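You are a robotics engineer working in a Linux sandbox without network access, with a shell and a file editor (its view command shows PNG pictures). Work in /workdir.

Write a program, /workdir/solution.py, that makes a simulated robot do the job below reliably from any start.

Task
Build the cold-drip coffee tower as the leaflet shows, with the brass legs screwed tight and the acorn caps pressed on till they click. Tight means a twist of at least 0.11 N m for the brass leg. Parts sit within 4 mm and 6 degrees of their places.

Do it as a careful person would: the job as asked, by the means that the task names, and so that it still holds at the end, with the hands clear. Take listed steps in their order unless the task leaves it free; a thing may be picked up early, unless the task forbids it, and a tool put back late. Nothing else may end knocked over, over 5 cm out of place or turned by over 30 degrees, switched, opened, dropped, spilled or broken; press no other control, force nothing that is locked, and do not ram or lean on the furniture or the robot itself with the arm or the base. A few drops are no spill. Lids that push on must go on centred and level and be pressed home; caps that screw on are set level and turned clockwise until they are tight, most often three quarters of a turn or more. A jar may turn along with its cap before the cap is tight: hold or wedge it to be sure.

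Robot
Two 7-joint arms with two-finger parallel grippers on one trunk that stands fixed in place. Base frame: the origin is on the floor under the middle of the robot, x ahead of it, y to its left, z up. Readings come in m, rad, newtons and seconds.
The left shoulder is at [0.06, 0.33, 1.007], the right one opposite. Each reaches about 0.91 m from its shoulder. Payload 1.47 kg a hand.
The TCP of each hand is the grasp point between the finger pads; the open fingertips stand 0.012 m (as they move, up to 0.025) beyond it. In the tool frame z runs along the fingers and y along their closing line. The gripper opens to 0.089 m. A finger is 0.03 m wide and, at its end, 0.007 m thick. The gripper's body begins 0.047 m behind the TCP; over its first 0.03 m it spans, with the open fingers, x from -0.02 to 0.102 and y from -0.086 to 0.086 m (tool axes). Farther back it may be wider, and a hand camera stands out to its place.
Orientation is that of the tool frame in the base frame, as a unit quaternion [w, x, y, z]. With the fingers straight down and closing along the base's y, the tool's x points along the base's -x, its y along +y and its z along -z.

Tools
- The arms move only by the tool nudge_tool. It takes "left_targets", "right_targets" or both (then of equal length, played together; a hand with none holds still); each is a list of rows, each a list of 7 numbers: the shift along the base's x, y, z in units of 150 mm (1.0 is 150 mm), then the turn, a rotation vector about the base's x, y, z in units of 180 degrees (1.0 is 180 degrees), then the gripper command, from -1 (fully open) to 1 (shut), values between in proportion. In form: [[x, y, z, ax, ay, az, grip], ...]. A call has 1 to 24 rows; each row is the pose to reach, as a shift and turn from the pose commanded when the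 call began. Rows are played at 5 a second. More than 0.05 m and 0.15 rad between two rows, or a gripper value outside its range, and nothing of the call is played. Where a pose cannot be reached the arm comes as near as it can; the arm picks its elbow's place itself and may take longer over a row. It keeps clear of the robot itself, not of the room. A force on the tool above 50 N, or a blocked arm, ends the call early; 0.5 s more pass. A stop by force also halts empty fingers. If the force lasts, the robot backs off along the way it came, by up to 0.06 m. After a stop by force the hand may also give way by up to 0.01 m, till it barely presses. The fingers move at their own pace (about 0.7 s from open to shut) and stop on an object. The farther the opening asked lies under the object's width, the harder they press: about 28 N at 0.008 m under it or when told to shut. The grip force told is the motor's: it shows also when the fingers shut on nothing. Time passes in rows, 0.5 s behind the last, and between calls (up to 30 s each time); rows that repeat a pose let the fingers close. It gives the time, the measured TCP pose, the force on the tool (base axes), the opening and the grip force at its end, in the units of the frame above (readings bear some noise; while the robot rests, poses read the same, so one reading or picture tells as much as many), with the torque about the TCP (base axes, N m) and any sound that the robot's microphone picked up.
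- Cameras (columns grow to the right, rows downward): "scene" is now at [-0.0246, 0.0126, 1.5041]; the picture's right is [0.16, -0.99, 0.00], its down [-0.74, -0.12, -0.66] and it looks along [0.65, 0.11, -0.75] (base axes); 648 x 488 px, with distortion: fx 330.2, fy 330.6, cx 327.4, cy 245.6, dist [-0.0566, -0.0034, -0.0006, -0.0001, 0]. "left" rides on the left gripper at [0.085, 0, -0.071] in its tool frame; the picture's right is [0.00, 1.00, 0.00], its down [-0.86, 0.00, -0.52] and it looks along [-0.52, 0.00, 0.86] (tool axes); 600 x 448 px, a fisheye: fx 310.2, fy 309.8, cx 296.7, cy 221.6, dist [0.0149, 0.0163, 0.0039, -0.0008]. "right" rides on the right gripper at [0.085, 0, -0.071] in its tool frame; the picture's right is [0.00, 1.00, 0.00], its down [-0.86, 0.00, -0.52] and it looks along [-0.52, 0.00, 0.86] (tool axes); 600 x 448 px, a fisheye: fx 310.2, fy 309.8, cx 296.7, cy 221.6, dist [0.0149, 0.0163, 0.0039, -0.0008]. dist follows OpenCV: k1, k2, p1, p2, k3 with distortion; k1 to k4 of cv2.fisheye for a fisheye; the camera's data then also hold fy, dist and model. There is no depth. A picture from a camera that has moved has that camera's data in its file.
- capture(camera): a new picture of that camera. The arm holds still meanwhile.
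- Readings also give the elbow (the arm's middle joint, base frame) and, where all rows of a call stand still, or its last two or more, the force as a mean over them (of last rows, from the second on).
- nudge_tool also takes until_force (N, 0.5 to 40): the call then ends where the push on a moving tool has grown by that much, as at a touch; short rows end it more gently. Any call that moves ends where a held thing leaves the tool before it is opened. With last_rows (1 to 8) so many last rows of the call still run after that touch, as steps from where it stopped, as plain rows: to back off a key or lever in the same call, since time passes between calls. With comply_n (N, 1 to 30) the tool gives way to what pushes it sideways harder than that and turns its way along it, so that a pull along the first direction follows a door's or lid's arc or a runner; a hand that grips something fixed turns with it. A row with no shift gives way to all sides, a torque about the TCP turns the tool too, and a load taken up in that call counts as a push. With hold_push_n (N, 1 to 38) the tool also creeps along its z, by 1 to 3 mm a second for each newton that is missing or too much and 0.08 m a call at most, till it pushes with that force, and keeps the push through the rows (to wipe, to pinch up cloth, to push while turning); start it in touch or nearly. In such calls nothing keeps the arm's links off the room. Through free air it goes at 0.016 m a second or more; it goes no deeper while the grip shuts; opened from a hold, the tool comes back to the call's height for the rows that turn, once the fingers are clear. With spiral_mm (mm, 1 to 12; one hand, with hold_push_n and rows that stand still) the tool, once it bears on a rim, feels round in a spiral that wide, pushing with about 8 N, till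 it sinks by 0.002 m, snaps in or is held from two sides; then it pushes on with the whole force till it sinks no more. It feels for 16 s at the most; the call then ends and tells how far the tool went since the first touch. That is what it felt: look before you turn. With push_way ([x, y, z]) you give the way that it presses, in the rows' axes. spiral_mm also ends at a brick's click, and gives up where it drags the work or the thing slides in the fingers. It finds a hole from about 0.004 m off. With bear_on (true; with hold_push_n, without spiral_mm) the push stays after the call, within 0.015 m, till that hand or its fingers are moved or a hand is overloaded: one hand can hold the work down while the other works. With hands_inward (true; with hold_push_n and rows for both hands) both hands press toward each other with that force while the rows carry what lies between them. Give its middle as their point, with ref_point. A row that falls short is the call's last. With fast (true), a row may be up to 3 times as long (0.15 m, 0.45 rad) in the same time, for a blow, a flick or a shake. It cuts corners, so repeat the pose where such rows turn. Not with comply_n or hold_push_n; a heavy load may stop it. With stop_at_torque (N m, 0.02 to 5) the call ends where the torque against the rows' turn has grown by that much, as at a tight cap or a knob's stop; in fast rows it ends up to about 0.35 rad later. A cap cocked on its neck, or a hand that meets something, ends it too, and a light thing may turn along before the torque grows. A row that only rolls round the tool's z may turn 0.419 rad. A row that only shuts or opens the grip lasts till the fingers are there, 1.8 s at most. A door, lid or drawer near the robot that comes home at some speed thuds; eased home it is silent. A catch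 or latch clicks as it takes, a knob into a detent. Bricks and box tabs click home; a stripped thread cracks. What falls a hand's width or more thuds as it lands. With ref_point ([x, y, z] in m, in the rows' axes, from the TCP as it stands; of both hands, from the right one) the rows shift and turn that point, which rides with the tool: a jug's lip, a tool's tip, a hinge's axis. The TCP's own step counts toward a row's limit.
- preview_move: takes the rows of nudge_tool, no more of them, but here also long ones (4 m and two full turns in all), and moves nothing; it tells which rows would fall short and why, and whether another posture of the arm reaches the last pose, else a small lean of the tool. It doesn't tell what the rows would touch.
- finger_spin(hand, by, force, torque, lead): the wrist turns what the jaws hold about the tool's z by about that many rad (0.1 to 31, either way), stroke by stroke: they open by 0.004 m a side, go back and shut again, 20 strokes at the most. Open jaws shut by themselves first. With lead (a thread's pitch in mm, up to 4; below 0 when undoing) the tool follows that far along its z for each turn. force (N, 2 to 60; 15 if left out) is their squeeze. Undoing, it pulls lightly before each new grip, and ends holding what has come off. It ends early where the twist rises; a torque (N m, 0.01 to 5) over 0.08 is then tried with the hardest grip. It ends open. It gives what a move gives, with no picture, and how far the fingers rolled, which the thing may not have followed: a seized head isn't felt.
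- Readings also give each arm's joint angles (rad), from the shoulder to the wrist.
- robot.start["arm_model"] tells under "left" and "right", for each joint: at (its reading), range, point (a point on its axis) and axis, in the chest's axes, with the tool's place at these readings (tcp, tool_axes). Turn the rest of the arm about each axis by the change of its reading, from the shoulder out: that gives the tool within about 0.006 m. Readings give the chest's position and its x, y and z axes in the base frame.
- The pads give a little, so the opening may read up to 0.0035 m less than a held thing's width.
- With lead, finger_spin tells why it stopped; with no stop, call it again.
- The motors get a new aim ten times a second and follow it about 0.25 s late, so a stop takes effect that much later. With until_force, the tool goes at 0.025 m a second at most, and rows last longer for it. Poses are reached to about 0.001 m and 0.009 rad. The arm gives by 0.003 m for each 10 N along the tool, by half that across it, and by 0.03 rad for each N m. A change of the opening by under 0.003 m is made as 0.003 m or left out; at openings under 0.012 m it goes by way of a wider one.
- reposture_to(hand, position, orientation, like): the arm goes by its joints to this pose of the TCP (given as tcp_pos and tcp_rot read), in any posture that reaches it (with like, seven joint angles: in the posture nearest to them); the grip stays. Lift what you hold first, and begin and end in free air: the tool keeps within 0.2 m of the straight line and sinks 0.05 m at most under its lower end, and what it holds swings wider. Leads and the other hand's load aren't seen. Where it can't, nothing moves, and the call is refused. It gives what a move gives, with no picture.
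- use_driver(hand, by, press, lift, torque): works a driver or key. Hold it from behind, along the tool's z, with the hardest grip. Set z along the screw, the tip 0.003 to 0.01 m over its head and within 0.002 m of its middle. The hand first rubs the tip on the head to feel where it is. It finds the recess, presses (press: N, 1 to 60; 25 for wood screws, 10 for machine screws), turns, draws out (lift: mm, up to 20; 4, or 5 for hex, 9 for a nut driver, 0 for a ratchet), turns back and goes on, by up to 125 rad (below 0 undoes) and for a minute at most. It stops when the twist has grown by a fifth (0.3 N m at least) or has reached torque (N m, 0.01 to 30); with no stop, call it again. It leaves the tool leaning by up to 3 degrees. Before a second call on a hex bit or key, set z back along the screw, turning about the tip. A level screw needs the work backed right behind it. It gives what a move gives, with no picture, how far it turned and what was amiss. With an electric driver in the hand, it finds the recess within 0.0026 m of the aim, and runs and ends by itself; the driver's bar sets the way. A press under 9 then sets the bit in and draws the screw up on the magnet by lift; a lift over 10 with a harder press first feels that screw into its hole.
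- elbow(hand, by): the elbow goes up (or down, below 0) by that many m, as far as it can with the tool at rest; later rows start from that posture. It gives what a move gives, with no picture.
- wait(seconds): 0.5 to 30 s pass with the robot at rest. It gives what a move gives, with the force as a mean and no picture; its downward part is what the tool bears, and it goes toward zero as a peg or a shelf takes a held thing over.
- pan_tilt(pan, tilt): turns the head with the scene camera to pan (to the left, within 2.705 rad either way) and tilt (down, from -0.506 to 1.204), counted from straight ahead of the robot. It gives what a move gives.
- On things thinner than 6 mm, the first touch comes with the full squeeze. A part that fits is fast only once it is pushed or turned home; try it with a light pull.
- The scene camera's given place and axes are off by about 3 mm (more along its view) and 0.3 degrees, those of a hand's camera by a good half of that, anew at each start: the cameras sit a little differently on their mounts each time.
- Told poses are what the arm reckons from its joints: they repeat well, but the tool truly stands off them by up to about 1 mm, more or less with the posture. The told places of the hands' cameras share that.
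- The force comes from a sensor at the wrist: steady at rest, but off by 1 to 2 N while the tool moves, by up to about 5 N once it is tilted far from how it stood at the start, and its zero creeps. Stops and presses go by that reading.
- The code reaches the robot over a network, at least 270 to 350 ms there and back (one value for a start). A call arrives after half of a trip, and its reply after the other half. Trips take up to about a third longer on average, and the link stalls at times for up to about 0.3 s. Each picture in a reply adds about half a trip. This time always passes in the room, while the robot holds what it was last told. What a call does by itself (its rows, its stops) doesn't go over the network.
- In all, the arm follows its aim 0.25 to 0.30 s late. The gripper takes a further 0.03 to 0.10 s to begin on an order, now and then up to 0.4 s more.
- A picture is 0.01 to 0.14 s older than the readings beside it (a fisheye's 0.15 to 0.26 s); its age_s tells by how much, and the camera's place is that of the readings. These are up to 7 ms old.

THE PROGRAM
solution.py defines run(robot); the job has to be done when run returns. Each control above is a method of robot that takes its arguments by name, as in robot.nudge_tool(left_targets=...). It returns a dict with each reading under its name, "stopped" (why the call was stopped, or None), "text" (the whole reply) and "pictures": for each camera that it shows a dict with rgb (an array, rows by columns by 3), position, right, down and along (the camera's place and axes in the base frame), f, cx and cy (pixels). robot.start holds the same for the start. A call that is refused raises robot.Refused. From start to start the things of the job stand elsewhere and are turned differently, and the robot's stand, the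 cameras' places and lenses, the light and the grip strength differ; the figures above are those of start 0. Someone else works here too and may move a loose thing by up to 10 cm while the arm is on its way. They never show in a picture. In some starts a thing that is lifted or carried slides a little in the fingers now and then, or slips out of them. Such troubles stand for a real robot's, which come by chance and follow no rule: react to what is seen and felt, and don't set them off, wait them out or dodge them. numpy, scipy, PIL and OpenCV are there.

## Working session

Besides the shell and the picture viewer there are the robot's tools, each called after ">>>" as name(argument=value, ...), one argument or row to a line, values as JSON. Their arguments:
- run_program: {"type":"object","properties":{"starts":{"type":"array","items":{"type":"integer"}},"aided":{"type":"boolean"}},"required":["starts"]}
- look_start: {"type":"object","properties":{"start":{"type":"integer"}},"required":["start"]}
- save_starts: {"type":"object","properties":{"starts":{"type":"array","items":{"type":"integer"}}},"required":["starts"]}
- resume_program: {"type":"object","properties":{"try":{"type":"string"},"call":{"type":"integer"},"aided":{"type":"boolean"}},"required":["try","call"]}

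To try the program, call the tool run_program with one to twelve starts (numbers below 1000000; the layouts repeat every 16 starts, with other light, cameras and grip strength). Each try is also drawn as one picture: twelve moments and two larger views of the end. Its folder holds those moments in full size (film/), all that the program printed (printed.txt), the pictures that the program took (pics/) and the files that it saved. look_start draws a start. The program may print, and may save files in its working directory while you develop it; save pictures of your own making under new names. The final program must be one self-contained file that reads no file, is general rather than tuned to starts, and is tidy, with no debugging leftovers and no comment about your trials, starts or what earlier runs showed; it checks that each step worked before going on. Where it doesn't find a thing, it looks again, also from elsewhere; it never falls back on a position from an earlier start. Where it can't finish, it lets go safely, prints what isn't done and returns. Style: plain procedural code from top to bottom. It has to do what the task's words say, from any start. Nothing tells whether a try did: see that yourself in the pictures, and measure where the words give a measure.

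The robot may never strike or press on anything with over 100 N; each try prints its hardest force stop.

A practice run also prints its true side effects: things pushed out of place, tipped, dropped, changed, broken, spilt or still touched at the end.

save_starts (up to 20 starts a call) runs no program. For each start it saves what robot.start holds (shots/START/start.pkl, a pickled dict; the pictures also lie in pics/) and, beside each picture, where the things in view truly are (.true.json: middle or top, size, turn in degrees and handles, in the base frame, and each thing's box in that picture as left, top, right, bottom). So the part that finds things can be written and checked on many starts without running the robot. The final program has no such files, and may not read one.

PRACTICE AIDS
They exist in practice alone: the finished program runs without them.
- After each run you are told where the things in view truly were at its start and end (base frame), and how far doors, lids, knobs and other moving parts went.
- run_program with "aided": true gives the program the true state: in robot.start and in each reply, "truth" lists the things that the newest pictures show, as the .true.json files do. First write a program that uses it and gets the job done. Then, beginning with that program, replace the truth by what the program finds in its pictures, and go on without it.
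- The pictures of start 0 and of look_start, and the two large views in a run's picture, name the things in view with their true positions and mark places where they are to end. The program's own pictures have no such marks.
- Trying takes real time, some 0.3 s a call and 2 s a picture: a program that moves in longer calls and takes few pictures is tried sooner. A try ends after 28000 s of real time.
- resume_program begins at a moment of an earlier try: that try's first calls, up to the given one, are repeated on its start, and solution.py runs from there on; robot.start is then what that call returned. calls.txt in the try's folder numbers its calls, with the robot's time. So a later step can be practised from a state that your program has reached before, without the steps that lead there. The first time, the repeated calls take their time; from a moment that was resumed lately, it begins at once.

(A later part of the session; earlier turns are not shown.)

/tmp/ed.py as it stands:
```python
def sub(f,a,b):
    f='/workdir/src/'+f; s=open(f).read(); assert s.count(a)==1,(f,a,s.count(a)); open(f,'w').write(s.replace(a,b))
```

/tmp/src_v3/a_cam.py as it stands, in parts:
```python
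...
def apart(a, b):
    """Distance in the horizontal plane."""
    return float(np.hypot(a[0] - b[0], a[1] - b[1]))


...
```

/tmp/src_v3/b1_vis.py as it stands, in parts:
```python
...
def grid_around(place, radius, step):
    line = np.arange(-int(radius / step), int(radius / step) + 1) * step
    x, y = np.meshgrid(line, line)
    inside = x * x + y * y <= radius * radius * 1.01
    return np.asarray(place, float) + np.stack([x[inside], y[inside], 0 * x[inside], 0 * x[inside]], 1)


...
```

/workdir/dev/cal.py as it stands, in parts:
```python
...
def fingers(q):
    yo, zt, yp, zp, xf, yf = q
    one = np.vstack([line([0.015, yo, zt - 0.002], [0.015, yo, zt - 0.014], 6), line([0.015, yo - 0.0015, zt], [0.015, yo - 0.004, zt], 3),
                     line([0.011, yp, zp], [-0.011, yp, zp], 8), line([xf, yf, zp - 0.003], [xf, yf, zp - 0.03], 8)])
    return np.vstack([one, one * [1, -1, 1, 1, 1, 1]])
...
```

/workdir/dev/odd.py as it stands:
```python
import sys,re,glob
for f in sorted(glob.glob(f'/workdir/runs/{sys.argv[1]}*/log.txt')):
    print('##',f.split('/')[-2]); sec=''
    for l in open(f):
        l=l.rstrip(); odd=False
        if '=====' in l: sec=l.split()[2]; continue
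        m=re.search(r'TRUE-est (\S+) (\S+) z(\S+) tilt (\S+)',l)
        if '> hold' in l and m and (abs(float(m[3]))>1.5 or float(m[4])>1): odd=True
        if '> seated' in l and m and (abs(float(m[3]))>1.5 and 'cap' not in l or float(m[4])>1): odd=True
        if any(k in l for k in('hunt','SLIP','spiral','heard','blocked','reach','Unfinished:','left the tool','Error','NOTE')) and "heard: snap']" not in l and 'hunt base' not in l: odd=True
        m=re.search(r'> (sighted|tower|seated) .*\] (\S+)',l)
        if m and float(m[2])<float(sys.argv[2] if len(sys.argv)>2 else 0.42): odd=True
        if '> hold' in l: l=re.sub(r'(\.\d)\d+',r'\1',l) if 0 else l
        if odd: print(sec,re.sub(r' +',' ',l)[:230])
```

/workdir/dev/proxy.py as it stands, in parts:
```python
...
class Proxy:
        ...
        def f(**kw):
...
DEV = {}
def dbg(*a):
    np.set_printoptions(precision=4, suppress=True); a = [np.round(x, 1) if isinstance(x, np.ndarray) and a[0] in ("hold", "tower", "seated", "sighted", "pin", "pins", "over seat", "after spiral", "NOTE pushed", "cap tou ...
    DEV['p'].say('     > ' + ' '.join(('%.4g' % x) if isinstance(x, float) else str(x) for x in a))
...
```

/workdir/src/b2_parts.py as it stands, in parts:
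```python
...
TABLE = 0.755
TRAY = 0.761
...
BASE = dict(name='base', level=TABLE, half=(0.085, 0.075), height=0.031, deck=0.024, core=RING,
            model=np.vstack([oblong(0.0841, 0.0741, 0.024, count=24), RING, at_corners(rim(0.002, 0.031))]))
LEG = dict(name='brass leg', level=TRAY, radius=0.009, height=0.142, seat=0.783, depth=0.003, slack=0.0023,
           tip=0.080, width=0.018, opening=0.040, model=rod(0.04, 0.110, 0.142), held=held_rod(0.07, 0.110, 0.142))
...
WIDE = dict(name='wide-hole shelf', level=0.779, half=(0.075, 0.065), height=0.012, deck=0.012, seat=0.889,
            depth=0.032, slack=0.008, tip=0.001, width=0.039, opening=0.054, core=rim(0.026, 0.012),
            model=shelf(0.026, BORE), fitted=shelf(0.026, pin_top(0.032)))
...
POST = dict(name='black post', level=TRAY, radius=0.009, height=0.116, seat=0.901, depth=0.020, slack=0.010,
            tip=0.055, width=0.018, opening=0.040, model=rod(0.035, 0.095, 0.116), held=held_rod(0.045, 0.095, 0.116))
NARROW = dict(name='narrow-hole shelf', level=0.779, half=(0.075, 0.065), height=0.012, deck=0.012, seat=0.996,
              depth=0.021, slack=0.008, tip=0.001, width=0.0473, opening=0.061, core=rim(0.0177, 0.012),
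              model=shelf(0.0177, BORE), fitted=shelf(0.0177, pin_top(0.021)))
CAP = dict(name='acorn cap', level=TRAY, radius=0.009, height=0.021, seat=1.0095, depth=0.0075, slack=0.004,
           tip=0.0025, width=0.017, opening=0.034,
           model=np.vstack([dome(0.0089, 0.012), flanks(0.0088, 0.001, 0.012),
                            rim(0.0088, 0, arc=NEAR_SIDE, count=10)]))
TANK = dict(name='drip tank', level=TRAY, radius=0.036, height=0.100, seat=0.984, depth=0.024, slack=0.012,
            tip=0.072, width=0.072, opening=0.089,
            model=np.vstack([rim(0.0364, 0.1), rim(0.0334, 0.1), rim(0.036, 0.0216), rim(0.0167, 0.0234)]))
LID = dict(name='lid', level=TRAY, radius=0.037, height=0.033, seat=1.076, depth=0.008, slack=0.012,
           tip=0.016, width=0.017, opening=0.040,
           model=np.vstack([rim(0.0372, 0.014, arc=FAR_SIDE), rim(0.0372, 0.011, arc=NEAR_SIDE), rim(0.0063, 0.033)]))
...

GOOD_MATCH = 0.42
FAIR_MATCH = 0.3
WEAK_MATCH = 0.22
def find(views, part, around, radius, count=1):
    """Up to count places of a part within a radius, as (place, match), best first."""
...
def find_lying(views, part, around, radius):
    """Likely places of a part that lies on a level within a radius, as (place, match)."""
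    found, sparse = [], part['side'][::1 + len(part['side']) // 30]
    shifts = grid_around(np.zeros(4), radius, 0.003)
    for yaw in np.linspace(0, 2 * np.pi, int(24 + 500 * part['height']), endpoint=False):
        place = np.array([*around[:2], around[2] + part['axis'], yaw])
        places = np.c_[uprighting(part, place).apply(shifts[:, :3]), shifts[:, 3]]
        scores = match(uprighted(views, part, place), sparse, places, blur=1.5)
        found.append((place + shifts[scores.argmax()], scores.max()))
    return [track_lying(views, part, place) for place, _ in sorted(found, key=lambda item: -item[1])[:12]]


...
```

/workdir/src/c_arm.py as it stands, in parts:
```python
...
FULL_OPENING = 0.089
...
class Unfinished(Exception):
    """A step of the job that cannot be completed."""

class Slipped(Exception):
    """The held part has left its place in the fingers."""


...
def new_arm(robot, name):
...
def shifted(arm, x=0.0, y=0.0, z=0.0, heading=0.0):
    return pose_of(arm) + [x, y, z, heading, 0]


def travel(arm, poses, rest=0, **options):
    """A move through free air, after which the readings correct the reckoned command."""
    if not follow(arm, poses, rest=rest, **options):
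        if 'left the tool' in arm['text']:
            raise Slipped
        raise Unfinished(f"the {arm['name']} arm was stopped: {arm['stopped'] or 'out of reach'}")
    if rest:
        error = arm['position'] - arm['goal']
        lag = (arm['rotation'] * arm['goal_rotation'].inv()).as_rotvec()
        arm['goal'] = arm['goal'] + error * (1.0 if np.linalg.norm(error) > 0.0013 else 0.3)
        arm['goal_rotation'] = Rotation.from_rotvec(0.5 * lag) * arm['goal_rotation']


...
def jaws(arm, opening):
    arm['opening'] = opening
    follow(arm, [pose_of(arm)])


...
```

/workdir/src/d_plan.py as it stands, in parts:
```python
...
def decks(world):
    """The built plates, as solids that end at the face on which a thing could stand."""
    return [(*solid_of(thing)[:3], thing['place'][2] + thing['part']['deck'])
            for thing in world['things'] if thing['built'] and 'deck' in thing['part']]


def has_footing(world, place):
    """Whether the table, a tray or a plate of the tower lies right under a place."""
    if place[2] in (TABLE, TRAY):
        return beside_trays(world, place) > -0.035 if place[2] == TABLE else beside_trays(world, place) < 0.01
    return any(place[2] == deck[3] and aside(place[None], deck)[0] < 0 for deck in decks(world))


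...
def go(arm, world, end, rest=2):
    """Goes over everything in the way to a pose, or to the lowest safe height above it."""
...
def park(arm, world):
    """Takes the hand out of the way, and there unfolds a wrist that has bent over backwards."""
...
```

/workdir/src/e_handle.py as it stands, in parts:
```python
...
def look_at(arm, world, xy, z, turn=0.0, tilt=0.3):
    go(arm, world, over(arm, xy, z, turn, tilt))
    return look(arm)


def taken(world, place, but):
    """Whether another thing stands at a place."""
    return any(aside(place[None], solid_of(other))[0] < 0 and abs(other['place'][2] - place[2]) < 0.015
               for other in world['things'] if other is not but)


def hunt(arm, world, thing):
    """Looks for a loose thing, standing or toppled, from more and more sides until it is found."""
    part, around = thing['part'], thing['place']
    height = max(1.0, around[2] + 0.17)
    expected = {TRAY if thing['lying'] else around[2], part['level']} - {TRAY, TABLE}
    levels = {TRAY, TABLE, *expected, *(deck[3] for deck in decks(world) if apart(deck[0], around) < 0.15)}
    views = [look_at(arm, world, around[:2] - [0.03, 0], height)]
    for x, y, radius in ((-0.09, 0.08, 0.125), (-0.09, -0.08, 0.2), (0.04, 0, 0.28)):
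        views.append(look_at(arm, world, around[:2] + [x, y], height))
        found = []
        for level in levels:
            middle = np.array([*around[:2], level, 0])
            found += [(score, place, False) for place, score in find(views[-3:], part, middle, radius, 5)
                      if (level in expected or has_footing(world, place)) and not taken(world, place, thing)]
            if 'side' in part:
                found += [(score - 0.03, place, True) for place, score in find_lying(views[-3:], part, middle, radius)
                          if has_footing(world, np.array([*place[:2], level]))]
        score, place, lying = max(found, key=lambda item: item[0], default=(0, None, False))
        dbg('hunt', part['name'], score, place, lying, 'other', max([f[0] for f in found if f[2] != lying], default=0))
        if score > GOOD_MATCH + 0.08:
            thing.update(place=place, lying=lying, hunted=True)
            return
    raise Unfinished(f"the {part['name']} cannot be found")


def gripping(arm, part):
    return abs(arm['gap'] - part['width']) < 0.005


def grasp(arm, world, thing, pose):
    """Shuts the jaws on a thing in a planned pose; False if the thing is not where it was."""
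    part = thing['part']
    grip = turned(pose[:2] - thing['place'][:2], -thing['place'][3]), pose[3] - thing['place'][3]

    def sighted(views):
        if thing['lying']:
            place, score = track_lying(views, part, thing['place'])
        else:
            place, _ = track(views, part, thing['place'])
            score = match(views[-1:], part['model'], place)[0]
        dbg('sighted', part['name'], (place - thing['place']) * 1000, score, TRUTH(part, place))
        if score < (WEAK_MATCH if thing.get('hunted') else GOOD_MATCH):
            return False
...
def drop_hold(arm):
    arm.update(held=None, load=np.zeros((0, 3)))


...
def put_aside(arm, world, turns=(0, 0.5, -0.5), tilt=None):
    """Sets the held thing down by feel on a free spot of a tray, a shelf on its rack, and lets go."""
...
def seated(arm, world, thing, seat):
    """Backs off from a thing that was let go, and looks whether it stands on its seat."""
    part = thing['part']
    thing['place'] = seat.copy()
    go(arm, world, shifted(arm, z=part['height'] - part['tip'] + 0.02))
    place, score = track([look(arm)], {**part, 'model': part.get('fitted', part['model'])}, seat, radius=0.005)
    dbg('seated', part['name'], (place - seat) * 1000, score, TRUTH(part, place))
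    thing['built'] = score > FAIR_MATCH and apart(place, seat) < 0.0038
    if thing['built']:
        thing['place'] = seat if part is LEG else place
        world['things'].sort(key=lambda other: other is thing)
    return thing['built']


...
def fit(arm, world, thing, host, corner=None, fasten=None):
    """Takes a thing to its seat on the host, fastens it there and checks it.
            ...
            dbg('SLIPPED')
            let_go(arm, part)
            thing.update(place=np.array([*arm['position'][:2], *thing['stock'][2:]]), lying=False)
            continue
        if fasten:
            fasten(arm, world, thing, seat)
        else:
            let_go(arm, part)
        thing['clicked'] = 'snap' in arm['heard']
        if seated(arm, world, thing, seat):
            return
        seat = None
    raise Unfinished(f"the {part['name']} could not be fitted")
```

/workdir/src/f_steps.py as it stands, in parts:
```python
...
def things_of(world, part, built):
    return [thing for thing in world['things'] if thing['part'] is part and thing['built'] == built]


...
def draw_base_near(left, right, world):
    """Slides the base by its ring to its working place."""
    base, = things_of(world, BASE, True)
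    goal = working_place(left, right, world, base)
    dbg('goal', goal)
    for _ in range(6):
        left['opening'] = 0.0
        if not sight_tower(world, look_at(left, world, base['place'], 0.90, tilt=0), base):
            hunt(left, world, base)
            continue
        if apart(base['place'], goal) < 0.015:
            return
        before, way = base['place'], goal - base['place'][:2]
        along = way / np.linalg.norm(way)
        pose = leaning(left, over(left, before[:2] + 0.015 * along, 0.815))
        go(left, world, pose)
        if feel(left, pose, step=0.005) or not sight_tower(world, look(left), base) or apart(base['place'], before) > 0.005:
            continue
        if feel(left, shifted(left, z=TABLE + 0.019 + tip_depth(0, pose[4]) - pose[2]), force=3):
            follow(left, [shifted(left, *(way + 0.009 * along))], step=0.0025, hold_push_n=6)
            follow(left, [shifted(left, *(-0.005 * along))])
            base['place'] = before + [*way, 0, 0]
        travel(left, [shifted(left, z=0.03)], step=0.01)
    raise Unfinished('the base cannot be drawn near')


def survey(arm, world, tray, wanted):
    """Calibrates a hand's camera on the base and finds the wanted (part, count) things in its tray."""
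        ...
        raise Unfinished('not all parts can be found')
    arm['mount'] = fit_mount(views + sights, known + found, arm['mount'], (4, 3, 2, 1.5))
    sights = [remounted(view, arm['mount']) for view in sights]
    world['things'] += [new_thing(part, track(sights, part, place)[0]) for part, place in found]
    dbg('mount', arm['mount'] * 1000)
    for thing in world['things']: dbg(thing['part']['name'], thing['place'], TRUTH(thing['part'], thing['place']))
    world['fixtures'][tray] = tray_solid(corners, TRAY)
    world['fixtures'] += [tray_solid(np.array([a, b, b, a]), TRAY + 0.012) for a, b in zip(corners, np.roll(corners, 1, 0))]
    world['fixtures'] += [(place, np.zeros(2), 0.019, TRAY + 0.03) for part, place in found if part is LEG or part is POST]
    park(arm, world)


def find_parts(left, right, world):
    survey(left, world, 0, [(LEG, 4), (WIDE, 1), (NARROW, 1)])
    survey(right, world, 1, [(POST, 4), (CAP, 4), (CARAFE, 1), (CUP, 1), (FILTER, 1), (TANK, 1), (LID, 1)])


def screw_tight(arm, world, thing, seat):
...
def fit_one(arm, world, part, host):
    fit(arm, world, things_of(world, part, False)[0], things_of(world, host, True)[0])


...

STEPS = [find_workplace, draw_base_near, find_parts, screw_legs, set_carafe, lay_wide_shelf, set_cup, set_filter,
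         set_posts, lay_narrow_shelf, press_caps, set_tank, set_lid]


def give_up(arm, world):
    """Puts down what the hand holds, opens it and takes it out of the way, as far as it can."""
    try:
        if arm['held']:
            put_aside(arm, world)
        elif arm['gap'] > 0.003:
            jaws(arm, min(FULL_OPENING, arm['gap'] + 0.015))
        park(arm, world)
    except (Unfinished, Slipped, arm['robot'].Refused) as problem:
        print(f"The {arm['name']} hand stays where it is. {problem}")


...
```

```bash
cd /workdir && python3 - <<'E'
exec(open('/tmp/ed.py').read())
sub('c_arm.py','''class Slipped(Exception):''','''class Hindered(Unfinished):
    """A move through free air did not get to its end."""


class Slipped(Hindered):''')
sub('c_arm.py','''            raise Slipped
        raise Unfinished(f"the {arm['name']} arm was stopped''','''            raise Slipped('a part slipped from the fingers')
        raise Hindered(f"the {arm['name']} arm was stopped''')
sub('c_arm.py','''            raise Slipped('a part slipped from the fingers')
''','''            raise Slipped
''')
sub('c_arm.py','''class Slipped(Hindered):
    """The held part has left its place in the fingers."""
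''','''class Slipped(Hindered):
    """The held part has left its place in the fingers."""

    def __str__(self):
        return 'a part slipped in the fingers'
''')
s=open('src/e_handle.py').read()
a=s.index('def hunt'); b=s.index('def gripping')
s=s[:a]+'''def hunt(arm, world, thing):
    """Looks for a loose thing, standing or toppled, from more and more sides until it is found."""
    part, around = thing['part'], thing['place']
    height = max(1.0, around[2] + 0.17)
    floors = {TRAY, TABLE, *(deck[3] for deck in decks(world) if apart(deck[0], around) < 0.15)}
    perches = {TRAY if thing['lying'] else around[2], part['level']} - floors
    views = [look_at(arm, world, around[:2] - [0.03, 0], height)]
    for x, y, radius in ((-0.09, 0.08, 0.125), (-0.09, -0.08, 0.2), (0.04, 0, 0.28)):
        views = views[-2:] + [look_at(arm, world, around[:2] + [x, y], height)]
        found = [(score, place, False) for level in floors | perches
                 for place, score in find(views, part, np.array([*around[:2], level, 0]), radius, 5)
                 if (level in perches or has_footing(world, place)) and not taken(world, place, thing)]
        if 'side' in part and not any(score > SURE_MATCH for score, _, _ in found):
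            found += [(score - 0.03, place, True) for level in floors
                      for place, score in find_lying(views, part, np.array([*around[:2], level, 0]), radius)
                      if has_footing(world, np.array([*place[:2], level]))]
        score, place, lying = max(found, key=lambda item: item[0], default=(0, None, False))
        dbg('hunt', part['name'], score, place, lying, 'other', max([f[0] for f in found if f[2] != lying], default=0))
        if score > GOOD_MATCH + 0.08:
            thing.update(place=place, lying=lying, hunted=True)
            return
    raise Unfinished(f"the {part['name']} cannot be found")


'''+s[b:]
open('src/e_handle.py','w').write(s)
sub('b2_parts.py','GOOD_MATCH = 0.42\n','SURE_MATCH = 0.75\nGOOD_MATCH = 0.42\n')
sub('b2_parts.py','''grid_around(np.zeros(4), radius, 0.003)
    for yaw in np.linspace(0, 2 * np.pi, int(24 + 500 * part['height']), endpoint=False):''','''grid_around(np.zeros(4), radius, 0.004)
    for yaw in np.linspace(0, 2 * np.pi, int(20 + 400 * part['height']), endpoint=False):''')
sub('b2_parts.py',"sparse, places, blur=1.5)","sparse, places, blur=1.8)")
sub('e_handle.py','''    part = thing['part']
    thing['place'] = seat.copy()
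    go(arm, world, shifted(arm, z=part['height'] - part['tip'] + 0.02))
''','''    part = thing['part']
    thing.update(place=seat.copy(), built=part is LEG or thing['clicked'])
    go(arm, world, shifted(arm, z=part['height'] - part['tip'] + 0.02))
''')
sub('e_handle.py','''    thing['built'] = score > FAIR_MATCH and apart(place, seat) < 0.0038
    if thing['built']:
        thing['place'] = seat if part is LEG else place
''','''    if not thing['built'] and score > FAIR_MATCH and apart(place, seat) < 0.0038:
        thing.update(place=place, built=True)
    if thing['built']:
''')
sub('e_handle.py','''and looks whether it stands on its seat."""''','''and looks whether it stands on its seat.
    A tight leg and a cap that has clicked are known to."""''')
sub('e_handle.py',"thing['clicked'] = 'snap' in arm['heard']","thing['clicked'] = part is CAP and 'snap' in arm['heard']")
sub('f_steps.py','''def find_parts(left, right, world):
    survey(left, world, 0, [(LEG, 4), (WIDE, 1), (NARROW, 1)])
    survey(right,''','''def find_left_parts(left, right, world):
    survey(left, world, 0, [(LEG, 4), (WIDE, 1), (NARROW, 1)])
    park(left, world)


def find_right_parts(left, right, world):
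    survey(right,''')
sub('f_steps.py',"(TANK, 1), (LID, 1)])\n","(TANK, 1), (LID, 1)])\n    park(right, world)\n")
sub('f_steps.py',"if part is LEG or part is POST]\n    park(arm, world)\n","if part is LEG or part is POST]\n")
sub('f_steps.py','''    base, = things_of(world, BASE, True)
    arm['opening'] = FULL_OPENING
''','''    base, = things_of(world, BASE, True)
    if things_of(world, wanted[0][0], False):
        return
    arm['opening'] = FULL_OPENING
''')
sub('f_steps.py',"draw_base_near, find_parts, screw_legs, set_carafe, lay_wide_shelf, set_cup, set_filter,\n         set_posts,","draw_base_near, find_left_parts, find_right_parts, screw_legs, set_carafe, lay_wide_shelf,\n         set_cup, set_filter, set_posts,")
sub('f_steps.py','''    fit(arm, world, things_of(world, part, False)[0], things_of(world, host, True)[0])
''','''    for thing in things_of(world, part, False):
        fit(arm, world, thing, things_of(world, host, True)[0])
''')
s=open('src/f_steps.py').read()
a=s.index('def give_up')
s=s[:a]+'''def clear_hand(arm, world):
    """Puts down what the hand holds, opens it and takes it out of the way, as far as it can."""
    try:
        if arm['held']:
            put_aside(arm, world)
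        elif arm['gap'] > 0.003:
            jaws(arm, min(FULL_OPENING, arm['gap'] + 0.015))
        park(arm, world)
    except (Unfinished, arm['robot'].Refused) as problem:
        print(f"The {arm['name']} hand stays where it is: {problem}.")
        if arm['gap'] < 0.003:
            drop_hold(arm)


def carry_out(step, left, right, world):
    """Does a step, afresh with cleared hands after a hindered move; True if it got done."""
    for _ in range(3):
        try:
            step(left, right, world)
            return True
        except (Unfinished, left['robot'].Refused) as problem:
            print(f'Stopped: {problem}.')
            dbg('Unfinished:', problem)
            for arm in sorted((left, right), key=lambda arm: arm['held'] is None):
                clear_hand(arm, world)
            if not isinstance(problem, Hindered) or left['held'] or right['held']:
                break
    return False


def run(robot):
    left, right = new_arm(robot, 'left'), new_arm(robot, 'right')
    world = {'things': [], 'fixtures': [], 'trays': []}
    first = DEV['load'](left, right, world)
    for number, step in enumerate(STEPS):
        if number < first: continue
        DEV['step'] = number; DEV['save'](step.__name__, world)
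        if not carry_out(step, left, right, world):
            print('Not done:', ', '.join(rest.__name__.replace('_', ' ') for rest in STEPS[number:]))
            return
    print('The tower is built.')
'''
open('src/f_steps.py','w').write(s)
E
python3 dev/build.py "DEV['TOPPLE']={'brass leg':[(0.0,0.4),(1.2,0.4)],'cold':[], 'carafe':[(0.5,1.0)],'grounds cup':[(-0.8,1.0)],'stem filter':[(0.8,1.0)],'black post':[(0.0,0.4),(-1.2,0.4)],'acorn cap':[(0,1.0),(1.5,1.0)],'drip tank':[(0.6,0.7)]}"
```

```text
(no output)
```

>>> run_program(
  starts=[38,39],
  aided=true,
)

```text
start 38: the program ran to its end; ended at 279 s after 86 calls; force stops 0; side effects: none; picture: runs/027_start38/film.png
truly, at the start (base frame, m): coffee tower base middle [0.662, 0.001, 0.77], turned 127.0 degrees; wide-hole shelf middle [0.492, 0.349, 0.785], turned -90.0 degrees; narrow-hole shelf middle [0.656, 0.35, 0.785], turned -90.0 degrees; black post middle [0.479, -0.214, 0.819], turned -88.0 degrees; black post middle [0.559, -0.211, 0.819], turned -88.0 degrees; black post middle [0.638, -0.207, 0.819], turned -88.0 degrees; black post middle [0.718, -0.204, 0.819], turned -88.0 degrees; cold brew carafe middle [0.491, -0.392, 0.801], turned -88.0 degrees; grounds cup middle [0.602, -0.397, 0.795], turned -88.0 degrees; stem filter middle [0.543, -0.313, 0.802], turned -88.0 degrees; drip tank middle [0.721, -0.379, 0.811], turned -88.0 degrees; drip tank lid middle [0.68, -0.28, 0.777], turned -88.0 degrees; brass leg middle [0.454, 0.212, 0.832], turned -90.0 degrees; brass leg middle [0.534, 0.213, 0.832], turned -90.0 degrees; brass leg middle [0.614, 0.213, 0.832], turned -90.0 degrees; brass leg middle [0.694, 0.214, 0.832], turned -90.0 degrees
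truly, at the end (base frame, m): coffee tower base middle [0.516, -0.001, 0.77], turned 131.0 degrees; wide-hole shelf middle [0.492, 0.353, 0.785], turned -93.0 degrees; narrow-hole shelf middle [0.656, 0.35, 0.785], turned -90.0 degrees; black post middle [0.479, -0.214, 0.819], turned -88.0 degrees; black post middle [0.559, -0.211, 0.819], turned -88.0 degrees; black post middle [0.638, -0.207, 0.819], turned -88.0 degrees; black post middle [0.718, -0.204, 0.819], turned -88.0 degrees; cold brew carafe middle [0.491, -0.392, 0.801], turned -88.0 degrees; grounds cup middle [0.602, -0.397, 0.795], turned -88.0 degrees; stem filter middle [0.543, -0.313, 0.802], turned -88.0 degrees; drip tank middle [0.721, -0.379, 0.811], turned -88.0 degrees; drip tank lid middle [0.68, -0.28, 0.777], turned -88.0 degrees; brass leg middle [0.421, 0.24, 0.778], turned 85.0 degrees; brass leg middle [0.534, 0.213, 0.832], turned -90.0 degrees; brass leg middle [0.614, 0.213, 0.832], turned -90.0 degrees; brass leg middle [0.694, 0.214, 0.832], turned -90.0 degrees
Stopped: the brass leg cannot be found.
Not done: screw legs, set carafe, lay wide shelf, set cup, set filter, set posts, lay narrow shelf, press caps, set tank, set lid

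start 39: the program ran to its end; ended at 273 s after 86 calls; force stops 0; side effects: none; picture: runs/027_start39/film.png
truly, at the start (base frame, m): coffee tower base middle [0.597, 0.105, 0.77], turned -146.0 degrees; wide-hole shelf middle [0.51, 0.446, 0.785], turned -79.0 degrees; narrow-hole shelf middle [0.671, 0.477, 0.785], turned -79.0 degrees; black post middle [0.474, -0.101, 0.819], turned -89.0 degrees; black post middle [0.554, -0.1, 0.819], turned -89.0 degrees; black post middle [0.634, -0.099, 0.819], turned -89.0 degrees; black post middle [0.714, -0.098, 0.819], turned -89.0 degrees; cold brew carafe middle [0.481, -0.279, 0.801], turned -89.0 degrees; grounds cup middle [0.591, -0.287, 0.795], turned -89.0 degrees; stem filter middle [0.535, -0.202, 0.802], turned -89.0 degrees; drip tank middle [0.711, -0.273, 0.811], turned -89.0 degrees; drip tank lid middle [0.673, -0.172, 0.777], turned -89.0 degrees; brass leg middle [0.498, 0.305, 0.832], turned -79.0 degrees; brass leg middle [0.577, 0.32, 0.832], turned -79.0 degrees; brass leg middle [0.655, 0.335, 0.832], turned -79.0 degrees; brass leg middle [0.734, 0.351, 0.832], turned -79.0 degrees
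truly, at the end (base frame, m): coffee tower base middle [0.541, 0.101, 0.77], turned -146.0 degrees; wide-hole shelf middle [0.51, 0.446, 0.785], turned -80.0 degrees; narrow-hole shelf middle [0.671, 0.477, 0.785], turned -79.0 degrees; black post middle [0.474, -0.101, 0.819], turned -89.0 degrees; black post middle [0.554, -0.1, 0.819], turned -89.0 degrees; black post middle [0.634, -0.099, 0.819], turned -89.0 degrees; black post middle [0.714, -0.098, 0.819], turned -89.0 degrees; cold brew carafe middle [0.481, -0.279, 0.801], turned -89.0 degrees; grounds cup middle [0.591, -0.287, 0.795], turned -89.0 degrees; stem filter middle [0.535, -0.202, 0.802], turned -89.0 degrees; drip tank middle [0.711, -0.273, 0.811], turned -89.0 degrees; drip tank lid middle [0.673, -0.172, 0.777], turned -89.0 degrees; brass leg middle [0.468, 0.35, 0.777], turned -89.0 degrees; brass leg middle [0.577, 0.32, 0.832], turned -79.0 degrees; brass leg middle [0.655, 0.335, 0.832], turned -79.0 degrees; brass leg middle [0.734, 0.351, 0.832], turned -79.0 degrees
Stopped: the brass leg cannot be found.
Not done: screw legs, set carafe, lay wide shelf, set cup, set filter, set posts, lay narrow shelf, press caps, set tank, set lid
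```

```bash
cd /workdir && python3 dev/odd.py 027 | sed 's/np.float64//g' | cut -c1-200 | head -70
```

```text
## 027_start38
leg4  > NOTE topple 0 0.4
leg4  > NOTE aside [ 0.4614 0.2544 0.8613 -0.1863 0.4 ] [0.4538 0.212 0.761 0. ] 0.012 100
leg4  > hunt brass leg 0.4205 [0.471 0.2344 0.7698 6.0603] True other 0.3883
leg4  > hunt brass leg 0.4372 [0.471 0.2339 0.7692 6.1047] True other 0.3329
leg4  > hunt brass leg 0.4205 [0.4705 0.234 0.7692 6.1045] True other 0.2712
leg4  > Unfinished: the brass leg cannot be found
## 027_start39
leg4  > NOTE topple 0 0.4
leg4  > NOTE aside [0.5059 0.3442 0.8614 0.0317 0.4 ] [0.499 0.3046 0.761 0. ] 0.012 97
leg4  > hunt brass leg 0.3904 [0.4507 0.3541 0.7639 3.0362] True other 0.2607
leg4  > hunt brass leg 0.3317 [0.4228 0.5018 0.77 1.7527] True other 0.2366
leg4  > hunt brass leg 0.3562 [0.7353 0.465 0.7697 4.8005] True other 0.2948
leg4  > Unfinished: the brass leg cannot be found
```

```bash
cd /workdir && ls && wc -l src/*.py dev/*.py && cat dev/build.py && cat dev/proxy.py
```

```text
dev
pics
runs
shots
solution.py
src
start0
v
    66 src/a_cam.py
   172 src/b1_vis.py
   178 src/b2_parts.py
   191 src/c_arm.py
   153 src/d_plan.py
   400 src/e_handle.py
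   279 src/f_steps.py
     8 dev/build.py
    19 dev/cal.py
    70 dev/geo.py
    32 dev/held.py
    35 dev/hv.py
    13 dev/m1.py
    15 dev/m2.py
     9 dev/m3.py
    17 dev/m4.py
   187 dev/mech.py
    60 dev/mot.py
    16 dev/moved.py
    14 dev/odd.py
    14 dev/press.py
    74 dev/proxy.py
    10 dev/show.py
    64 dev/vt.py
  2096 total
import sys, glob, pickle
s = '\n\n'.join(open(f).read().rstrip('\n') + '\n' for f in sorted(glob.glob('/workdir/src/*.py'))) + open('/workdir/dev/proxy.py').read()
args = sys.argv[1:]
if args and args[0][0].isdigit():
    st = pickle.load(open(f'/workdir/runs/{args[0]}/saves.pkl', 'rb'))[args[1]]
    s += f"RESUME = '{pickle.dumps(st).hex()}'\n"; print('resume at call', st['n']); args = args[2:]
s += '\n'.join(args) + '\n'
open('/workdir/solution.py', 'w').write(s); compile(s, 'solution.py', 'exec')


# ---- development only
import pickle as _pk, traceback as _tb, time as _tm
class Proxy:
    def __init__(s, robot):
        s.r = robot; s.start = robot.start; s.n = 0; s.meta = []; s.last = dict(robot.start); s.truth = robot.start.get('truth', [])
        s.log = open('log.txt', 'w'); s.Refused = robot.Refused
    def __getattr__(s, name):
        def f(**kw):
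            r = getattr(s.r, name)(**kw); s.n += 1
            s.last.update({k: v for k, v in r.items() if k != 'pictures'})
            if name == 'capture':
                s.truth = r.get('truth', [])
                s.meta.append(dict(n=s.n, cam=kw['camera'], tag=DEV.get('tag'), truth=s.truth, read={k: v for k, v in s.last.items() if k.startswith(kw['camera'])}))
                s.say(f"{s.n:4d} capture {kw['camera']} #{len(s.meta) - 1}")
            elif name != 'preview_move':
                h = kw.get('hand') or ('left' if 'left_targets' in kw else 'right')
                extra = [l for l in r['text'].split('\n') if not l.startswith(('time', 'left_', 'right_', 'chest', 'head', 'left joints', 'right joints', 'stops so far', 'stopped'))]
                st = (r['stopped'] or '').split('; the commanded')[0].replace('the force on the tool changed by as much as was asked', 'TOUCH').replace('stopped in ', '')
                opts = {k: v for k, v in kw.items() if not k.endswith('targets') and k not in ('hand', 'push_way')}
                s.say(f"{s.n:4d} {r['time']:6.1f} {h[0]} {' '.join('%.1f' % (1000 * x) for x in r[h + '_tcp_pos'])} F{r[h + '_contact_force']} Tz{r[h + '_wrist_torque'][2]} gap{r[h + '_finger_gap'] * 1000:.1f} J6,7 {np.round(r[h + '_joint angles'][5:], 1).tolist()} {opts or ''} {st[:130]} {extra or ''}")
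            return r
        return f
    def say(s, t):
        s.log.write(t + '\n'); s.log.flush()
DEV = {}
def dbg(*a):
    np.set_printoptions(precision=4, suppress=True); a = [np.round(x, 1) if isinstance(x, np.ndarray) and a[0] in ("hold", "tower", "seated", "sighted", "pin", "pins", "over seat", "after spiral", "NOTE pushed", "cap touch") else x for x in a]
    DEV['p'].say('     > ' + ' '.join(('%.4g' % x) if isinstance(x, float) else str(x) for x in a))
_run = run
def run(robot):
    p = DEV['p'] = Proxy(robot)
    try: _run(p)
    except Exception:
        t = _tb.format_exc(); p.say(t); print(t.splitlines()[-1])
    _pk.dump(p.meta, open('meta.pkl', 'wb'))
_TN = {'carafe': 'cold brew carafe', 'lid': 'drip tank lid', 'base': 'coffee tower base'}
def TRUTH(part, place, heading=0.0):
    T = [t for t in DEV['p'].truth if t['name'] == _TN.get(part['name'], part['name'])]
    if not T: return ''
    t = min(T, key=lambda t: apart(t['centre'], place) + abs(t['foot_top_z'][0] - place[2]))
    if apart(t['centre'], place) > 0.15: return ''
    d = turned(np.array(t['centre'][:2]) - place[:2], -heading) * 1000
    return 'TRUE-est %.1f %.1f z%.1f tilt %s' % (*d, (t['foot_top_z'][0] - place[2]) * 1000, t['tilt']) + (' yaw %.1f' % np.degrees(wrap(np.radians(t['yaw']) - place[3], np.pi)) if 'half' in part else '')
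_PARTS = {p['name']: p for p in (BASE, LEG, CARAFE, WIDE, CUP, FILTER, POST, NARROW, CAP, TANK, LID)}
def _save(name, world):
    dbg('=====', name, 'call', DEV['p'].n)
    w = {**world, 'things': [{**t, 'part': t['part']['name']} for t in world['things']]}
    DEV.setdefault('saves', {})[name] = dict(n=DEV['p'].n, step=DEV['step'], world=_pk.dumps(w), arms=[{k: a[k] for k in ('mount', 'opening')} for a in DEV['arms']])
    _pk.dump(DEV['saves'], open('saves.pkl', 'wb'))
def _load(left, right, world):
    DEV['arms'] = left, right
    if 'RESUME' not in globals(): return 0
    s = _pk.loads(bytes.fromhex(RESUME)); world.update(_pk.loads(s['world'])); DEV['p'].n = s['n']
    for t in world['things']: t['part'] = _PARTS[t['part']]; t.setdefault('lying', False); t.setdefault('stock', t['place'])
    for a, d in zip((left, right), s['arms']): a.update(d)
    return s['step']
DEV.update(save=_save, load=_load)
def _refuse(part):
    n = DEV.get('REFUSE', {}).get(part['name'], 0)
    if n: DEV['REFUSE'][part['name']] = n - 1
    return n > 0
DEV['refuse'] = _refuse
def _topple(arm, world, thing):
    """Practice only: lays the held part on the tray (or drops it tipped)."""
    todo = DEV.get('TOPPLE', {}).get(thing['part']['name'])
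    if not todo: return False
    turn, tilt = todo.pop(0)
    dbg('NOTE topple', turn, tilt)
    put_aside(arm, world, turns=(turn,), tilt=arm['hold'][4] + tilt)
    go(arm, world, shifted(arm, z=0.08)); follow(arm, [pose_of(arm)], rest=6)
    return True
DEV['topple'] = _topple
```

```bash
cd /workdir && cat src/a_cam.py src/b1_vis.py
```

```text
"""Builds the cold-drip coffee tower of the leaflet with both arms.

Lengths are in metres and angles in radians, in the robot's base frame. The
place of a part is [x, y, z of its foot, yaw].
"""
import cv2
import numpy as np
from scipy.spatial.transform import Rotation

UP = np.array([0.0, 0.0, 1.0])


# ---------------------------------------------------------------- geometry

def wrap(angle, period=2 * np.pi):
    return (angle + period / 2) % period - period / 2


def direction(angle):
    return np.array([np.cos(angle), np.sin(angle)])


def turned(xy, angle):
    c, s = np.cos(angle), np.sin(angle)
    return np.array([c * xy[0] - s * xy[1], s * xy[0] + c * xy[1]])


def apart(a, b):
    """Distance in the horizontal plane."""
    return float(np.hypot(a[0] - b[0], a[1] - b[1]))


def project(view, points):
    """Pixels at which a view shows points of the base frame."""
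    q = (points - view['position']) @ view['axes'].T
    k = view['dist']
    if view['model'] == 'fisheye':
        r = np.hypot(q[..., 0], q[..., 1]) + 1e-9
        t = np.arctan2(r, q[..., 2])
        t2 = np.minimum(t * t, 2.5)
        s = t * (1 + t2 * (k[0] + t2 * (k[1] + t2 * (k[2] + t2 * k[3])))) / r
        x, y = q[..., 0] * s, q[..., 1] * s
    else:
        depth = np.maximum(q[..., 2], 1e-3)
        a, b = q[..., 0] / depth, q[..., 1] / depth
        r2 = np.minimum(a * a + b * b, 3.0)
        s = 1 + r2 * (k[0] + r2 * (k[1] + r2 * k[4]))
        x = a * s + 2 * k[2] * a * b + k[3] * (r2 + 2 * a * a)
        y = b * s + k[2] * (r2 + 2 * b * b) + 2 * k[3] * a * b
    return np.stack([view['f'] * x + view['cx'], view['fy'] * y + view['cy']], -1)


def sample(image, pixels):
    """Bilinear values of an image at an array of pixels; zero outside it."""
    flat = pixels.reshape(-1, 2).astype(np.float32)
    grid = np.pad(flat, ((0, -len(flat) % 1024), (0, 0))).reshape(-1, 1024, 2)
    values = cv2.remap(image, grid, None, cv2.INTER_LINEAR)
    values = values.reshape(-1, *image.shape[2:])[:len(flat)]
    return values.reshape(*pixels.shape[:-1], *image.shape[2:])


def remounted(view, error):
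    """The view with its camera shifted and turned, in its own axes, from where it was told to be."""
    position, axes = view['told']
    return {**view, 'position': position + error[:3] @ axes,
            'axes': Rotation.from_rotvec(error[3:]).as_matrix().T @ axes}

# ------------------------------------------------------------- edge models
# A model is an array of short edge pieces, each a pair of points
# (x, y, z, u, v, w): x, y, z in the part's own axes, and an offset from there
# that faces the camera: u level towards it, v level across, w up in the picture.

def pieces(points):
    points = np.asarray(points, float)
    return np.stack([points[:-1], points[1:]], 1)


def rim(radius, z, at=(0, 0), arc=(-180, 180), count=None):
    """A level circle; the arc is counted in degrees from the side nearest the camera."""
    count = count or int(np.clip(radius * 1300, 12, 48) * (arc[1] - arc[0]) / 360)
    return pieces([[*at, z, radius * np.cos(a), radius * np.sin(a), 0]
                   for a in np.radians(np.linspace(*arc, count + 1))])


def flanks(radius, low, high, at=(0, 0)):
    """Both outlines of an upright cylinder."""
    heights = np.linspace(low, high, max(3, int((high - low) / 0.006) + 1))
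    return np.vstack([pieces([[*at, z, 0, v, 0] for z in heights]) for v in (-radius, radius)])


def dome(radius, z):
    """The upper outline of a ball."""
    return pieces([[0, 0, z, 0, radius * np.cos(a), radius * np.sin(a)]
                   for a in np.linspace(0, np.pi, 13)])


def oblong(half_x, half_y, z, count=14):
    corners = np.array([[1, 1], [-1, 1], [-1, -1], [1, -1], [1, 1]]) * [half_x, half_y]
    return np.vstack([pieces([[*(a + (b - a) * t), z, 0, 0, 0] for t in np.linspace(0.03, 0.97, count + 1)])
                      for a, b in zip(corners[:-1], corners[1:])])


def placed(model, at, z):
    return model + [at[0], at[1], z, 0, 0, 0]


def outline(view, model, places):
    """Middles and unit normals, in the picture, of a model's pieces at each of the places."""
    places = np.atleast_2d(places)[:, :, None, None]
    x, y, z, u, v, w = np.moveaxis(model, -1, 0)
    c, s = np.cos(places[:, 3]), np.sin(places[:, 3])
    px, py, pz = places[:, 0] + c * x - s * y, places[:, 1] + s * x + c * y, places[:, 2] + z
    dx, dy, dz = view['position'][0] - px, view['position'][1] - py, view['position'][2] - pz
    level = np.hypot(dx, dy) + 1e-9
    dx, dy, far = dx / level, dy / level, np.hypot(level, dz)
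    u = u - w * dz / far
    points = np.stack([px + u * dx - v * dy, py + u * dy + v * dx, pz + w * level / far], -1)
    pixels = project(view, points)
    along = pixels[:, :, 1] - pixels[:, :, 0]
    along /= np.linalg.norm(along, axis=-1, keepdims=True) + 1e-9
    return pixels.mean(2), np.stack([-along[..., 1], along[..., 0]], -1)


# ------------------------------------------------------------------ seeing

FAINT = 0.3


def prepare(picture, clear=None):
    """A picture with its colour gradients and a field of edge directions."""
    image = np.sqrt(picture['rgb'].astype(np.float32) + 8)
    image = cv2.GaussianBlur(image * (11 / np.percentile(image, 70)), (0, 0), 0.7)
    gx = cv2.Sobel(image, cv2.CV_32F, 1, 0, scale=1 / 8)
    gy = cv2.Sobel(image, cv2.CV_32F, 0, 1, scale=1 / 8)
    xx, yy, xy = (gx * gx).sum(2), (gy * gy).sum(2), (gx * gy).sum(2)
    if clear is None:
        clear = np.ones(xx.shape, np.float32)
    field = np.dstack([xx - yy, 2 * xy]) * (clear / (xx + yy + FAINT ** 2))[..., None]
    axes = np.array([picture['right'], picture['down'], picture['along']])
    return {**picture, 'axes': axes, 'told': (np.array(picture['position']), axes),
            'gx': gx, 'gy': gy, 'field': field, 'clear': clear}


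def match(views, model, places, blur=0.0):
    """How well the edges of the views agree with a model at each place, up to 1."""
    places = np.atleast_2d(places)
    total, seen = np.zeros(len(places)), np.zeros(len(places))
    for view in views:
        field = cv2.GaussianBlur(view['field'], (0, 0), blur) if blur else view['field']
        image = np.dstack([field, view['clear']])
        for i in range(0, len(places), 2000):
            middle, n = outline(view, model, places[i:i + 2000])
            f = sample(image, middle)
            total[i:i + 2000] += (f[..., 0] * (n[..., 0] ** 2 - n[..., 1] ** 2)
                                  + f[..., 1] * 2 * n[..., 0] * n[..., 1]).sum(1)
            seen[i:i + 2000] += f[..., 2].sum(1)
    return total / np.maximum(seen, 0.55 * len(model) * len(views) ** 0.5)


def nearest_edges(view, model, place, reach):
    """For each piece, the edge pixel that lies across from it, its normal and a weight."""
    middle, normal = (a[0] for a in outline(view, model, place))
    steps = np.arange(-reach, reach + 0.01, 0.25)
    pixels = middle[:, None] + steps[None, :, None] * normal[:, None]
    gx, gy = sample(view['gx'], pixels), sample(view['gy'], pixels)
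    nx, ny = normal[:, 0, None, None], normal[:, 1, None, None]
    across = np.linalg.norm(gx * nx + gy * ny, axis=-1)
    along = np.linalg.norm(gy * nx - gx * ny, axis=-1)
    smooth = cv2.GaussianBlur(across, (9, 1), 1.6, borderType=cv2.BORDER_REPLICATE)
    inner = smooth[:, 1:-1]
    peak = (inner > smooth[:, :-2]) & (inner >= smooth[:, 2:]) & (across > 1.5 * along)[:, 1:-1]
    merit = peak * np.sqrt(inner) * np.exp(-0.7 * (steps[1:-1] / reach) ** 2)
    rows, best = np.arange(len(model)), merit.argmax(1) + 1
    before, top, after = (smooth[rows, best + k] for k in (-1, 0, 1))
    offset = steps[best] + 0.125 * np.clip((after - before) / (2 * top - before - after + 1e-9), -1, 1)
    weight = (merit.max(1) > 0) * top ** 2 / (top ** 2 + FAINT ** 2) * (sample(view['clear'], middle) > 0.99)
    return middle + offset[:, None] * normal, normal, weight


def fit_edges(scene, start, spread, reaches=(4, 2.5, 1.5)):
    """Fits parameters to edges. scene(parameters) lists (view, model, place); spread is their prior."""
    start, spread = np.array(start, float), np.array(spread, float)
    free = np.eye(len(start))[spread > 0] * spread
    steps = np.zeros(len(free))

    def middles(trial):
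        return np.vstack([outline(*item)[0][0] for item in scene(start + trial @ free)])

    for reach in reaches:
        edges = [nearest_edges(*item, reach) for item in scene(start + steps @ free)]
        points, normals, weights = (np.concatenate(column) for column in zip(*edges))
        here = middles(steps)
        gaps = ((points - here) * normals).sum(1)
        slopes = np.stack([((middles(steps + 0.01 * unit) - here) * normals).sum(1) * 100
                           for unit in np.eye(len(free))], 1)
        change, trust = np.zeros(len(free)), weights
        for _ in range(8):
            change = np.linalg.solve((slopes.T * trust) @ slopes + 0.25 * np.eye(len(free)),
                                     (slopes.T * trust) @ gaps - 0.25 * steps)
            trust = weights / (1 + ((gaps - slopes @ change) / (0.3 * reach)) ** 2)
        steps = steps + change
    return start + steps @ free


def refine(views, model, place, spread=(0.005, 0.005, 0, 0), **options):
    """The place near the given one that fits best, and its match."""
    place = fit_edges(lambda p: [(view, model, p) for view in views], place, spread, **options)
    return place, float(match(views, model, place)[0])


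def grid_around(place, radius, step):
    line = np.arange(-int(radius / step), int(radius / step) + 1) * step
    x, y = np.meshgrid(line, line)
    inside = x * x + y * y <= radius * radius * 1.01
    return np.asarray(place, float) + np.stack([x[inside], y[inside], 0 * x[inside], 0 * x[inside]], 1)


def search(views, model, around, radius, count=1, spacing=0.012):
    """The best places of a model within a radius, as (place, match), best first."""
    distance = min(np.linalg.norm(view['position'] - around[:3] - model[..., 2].mean() * UP) for view in views)
    step = np.clip(distance / 110, 0.001, 0.004)
    places = grid_around(around, radius, step)
    scores = match(views, model, places, blur=1.3)
    found = []
    for _ in range(count + 3):
        best = places[scores.argmax()]
        scores[np.hypot(*(places - best)[:, :2].T) < spacing] = -1
        near = grid_around(best, 1.5 * step, step / 3)
        found.append(refine(views, model, near[match(views, model, near).argmax()], reaches=(2, 1.5)))
        if scores.max() < 0:
            break
    found.sort(key=lambda item: -item[1])
    kept = []
    for place, score in found:
        if all(apart(place, other) > spacing for other, _ in kept):
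            kept.append((place, score))
    return kept[:count]
```

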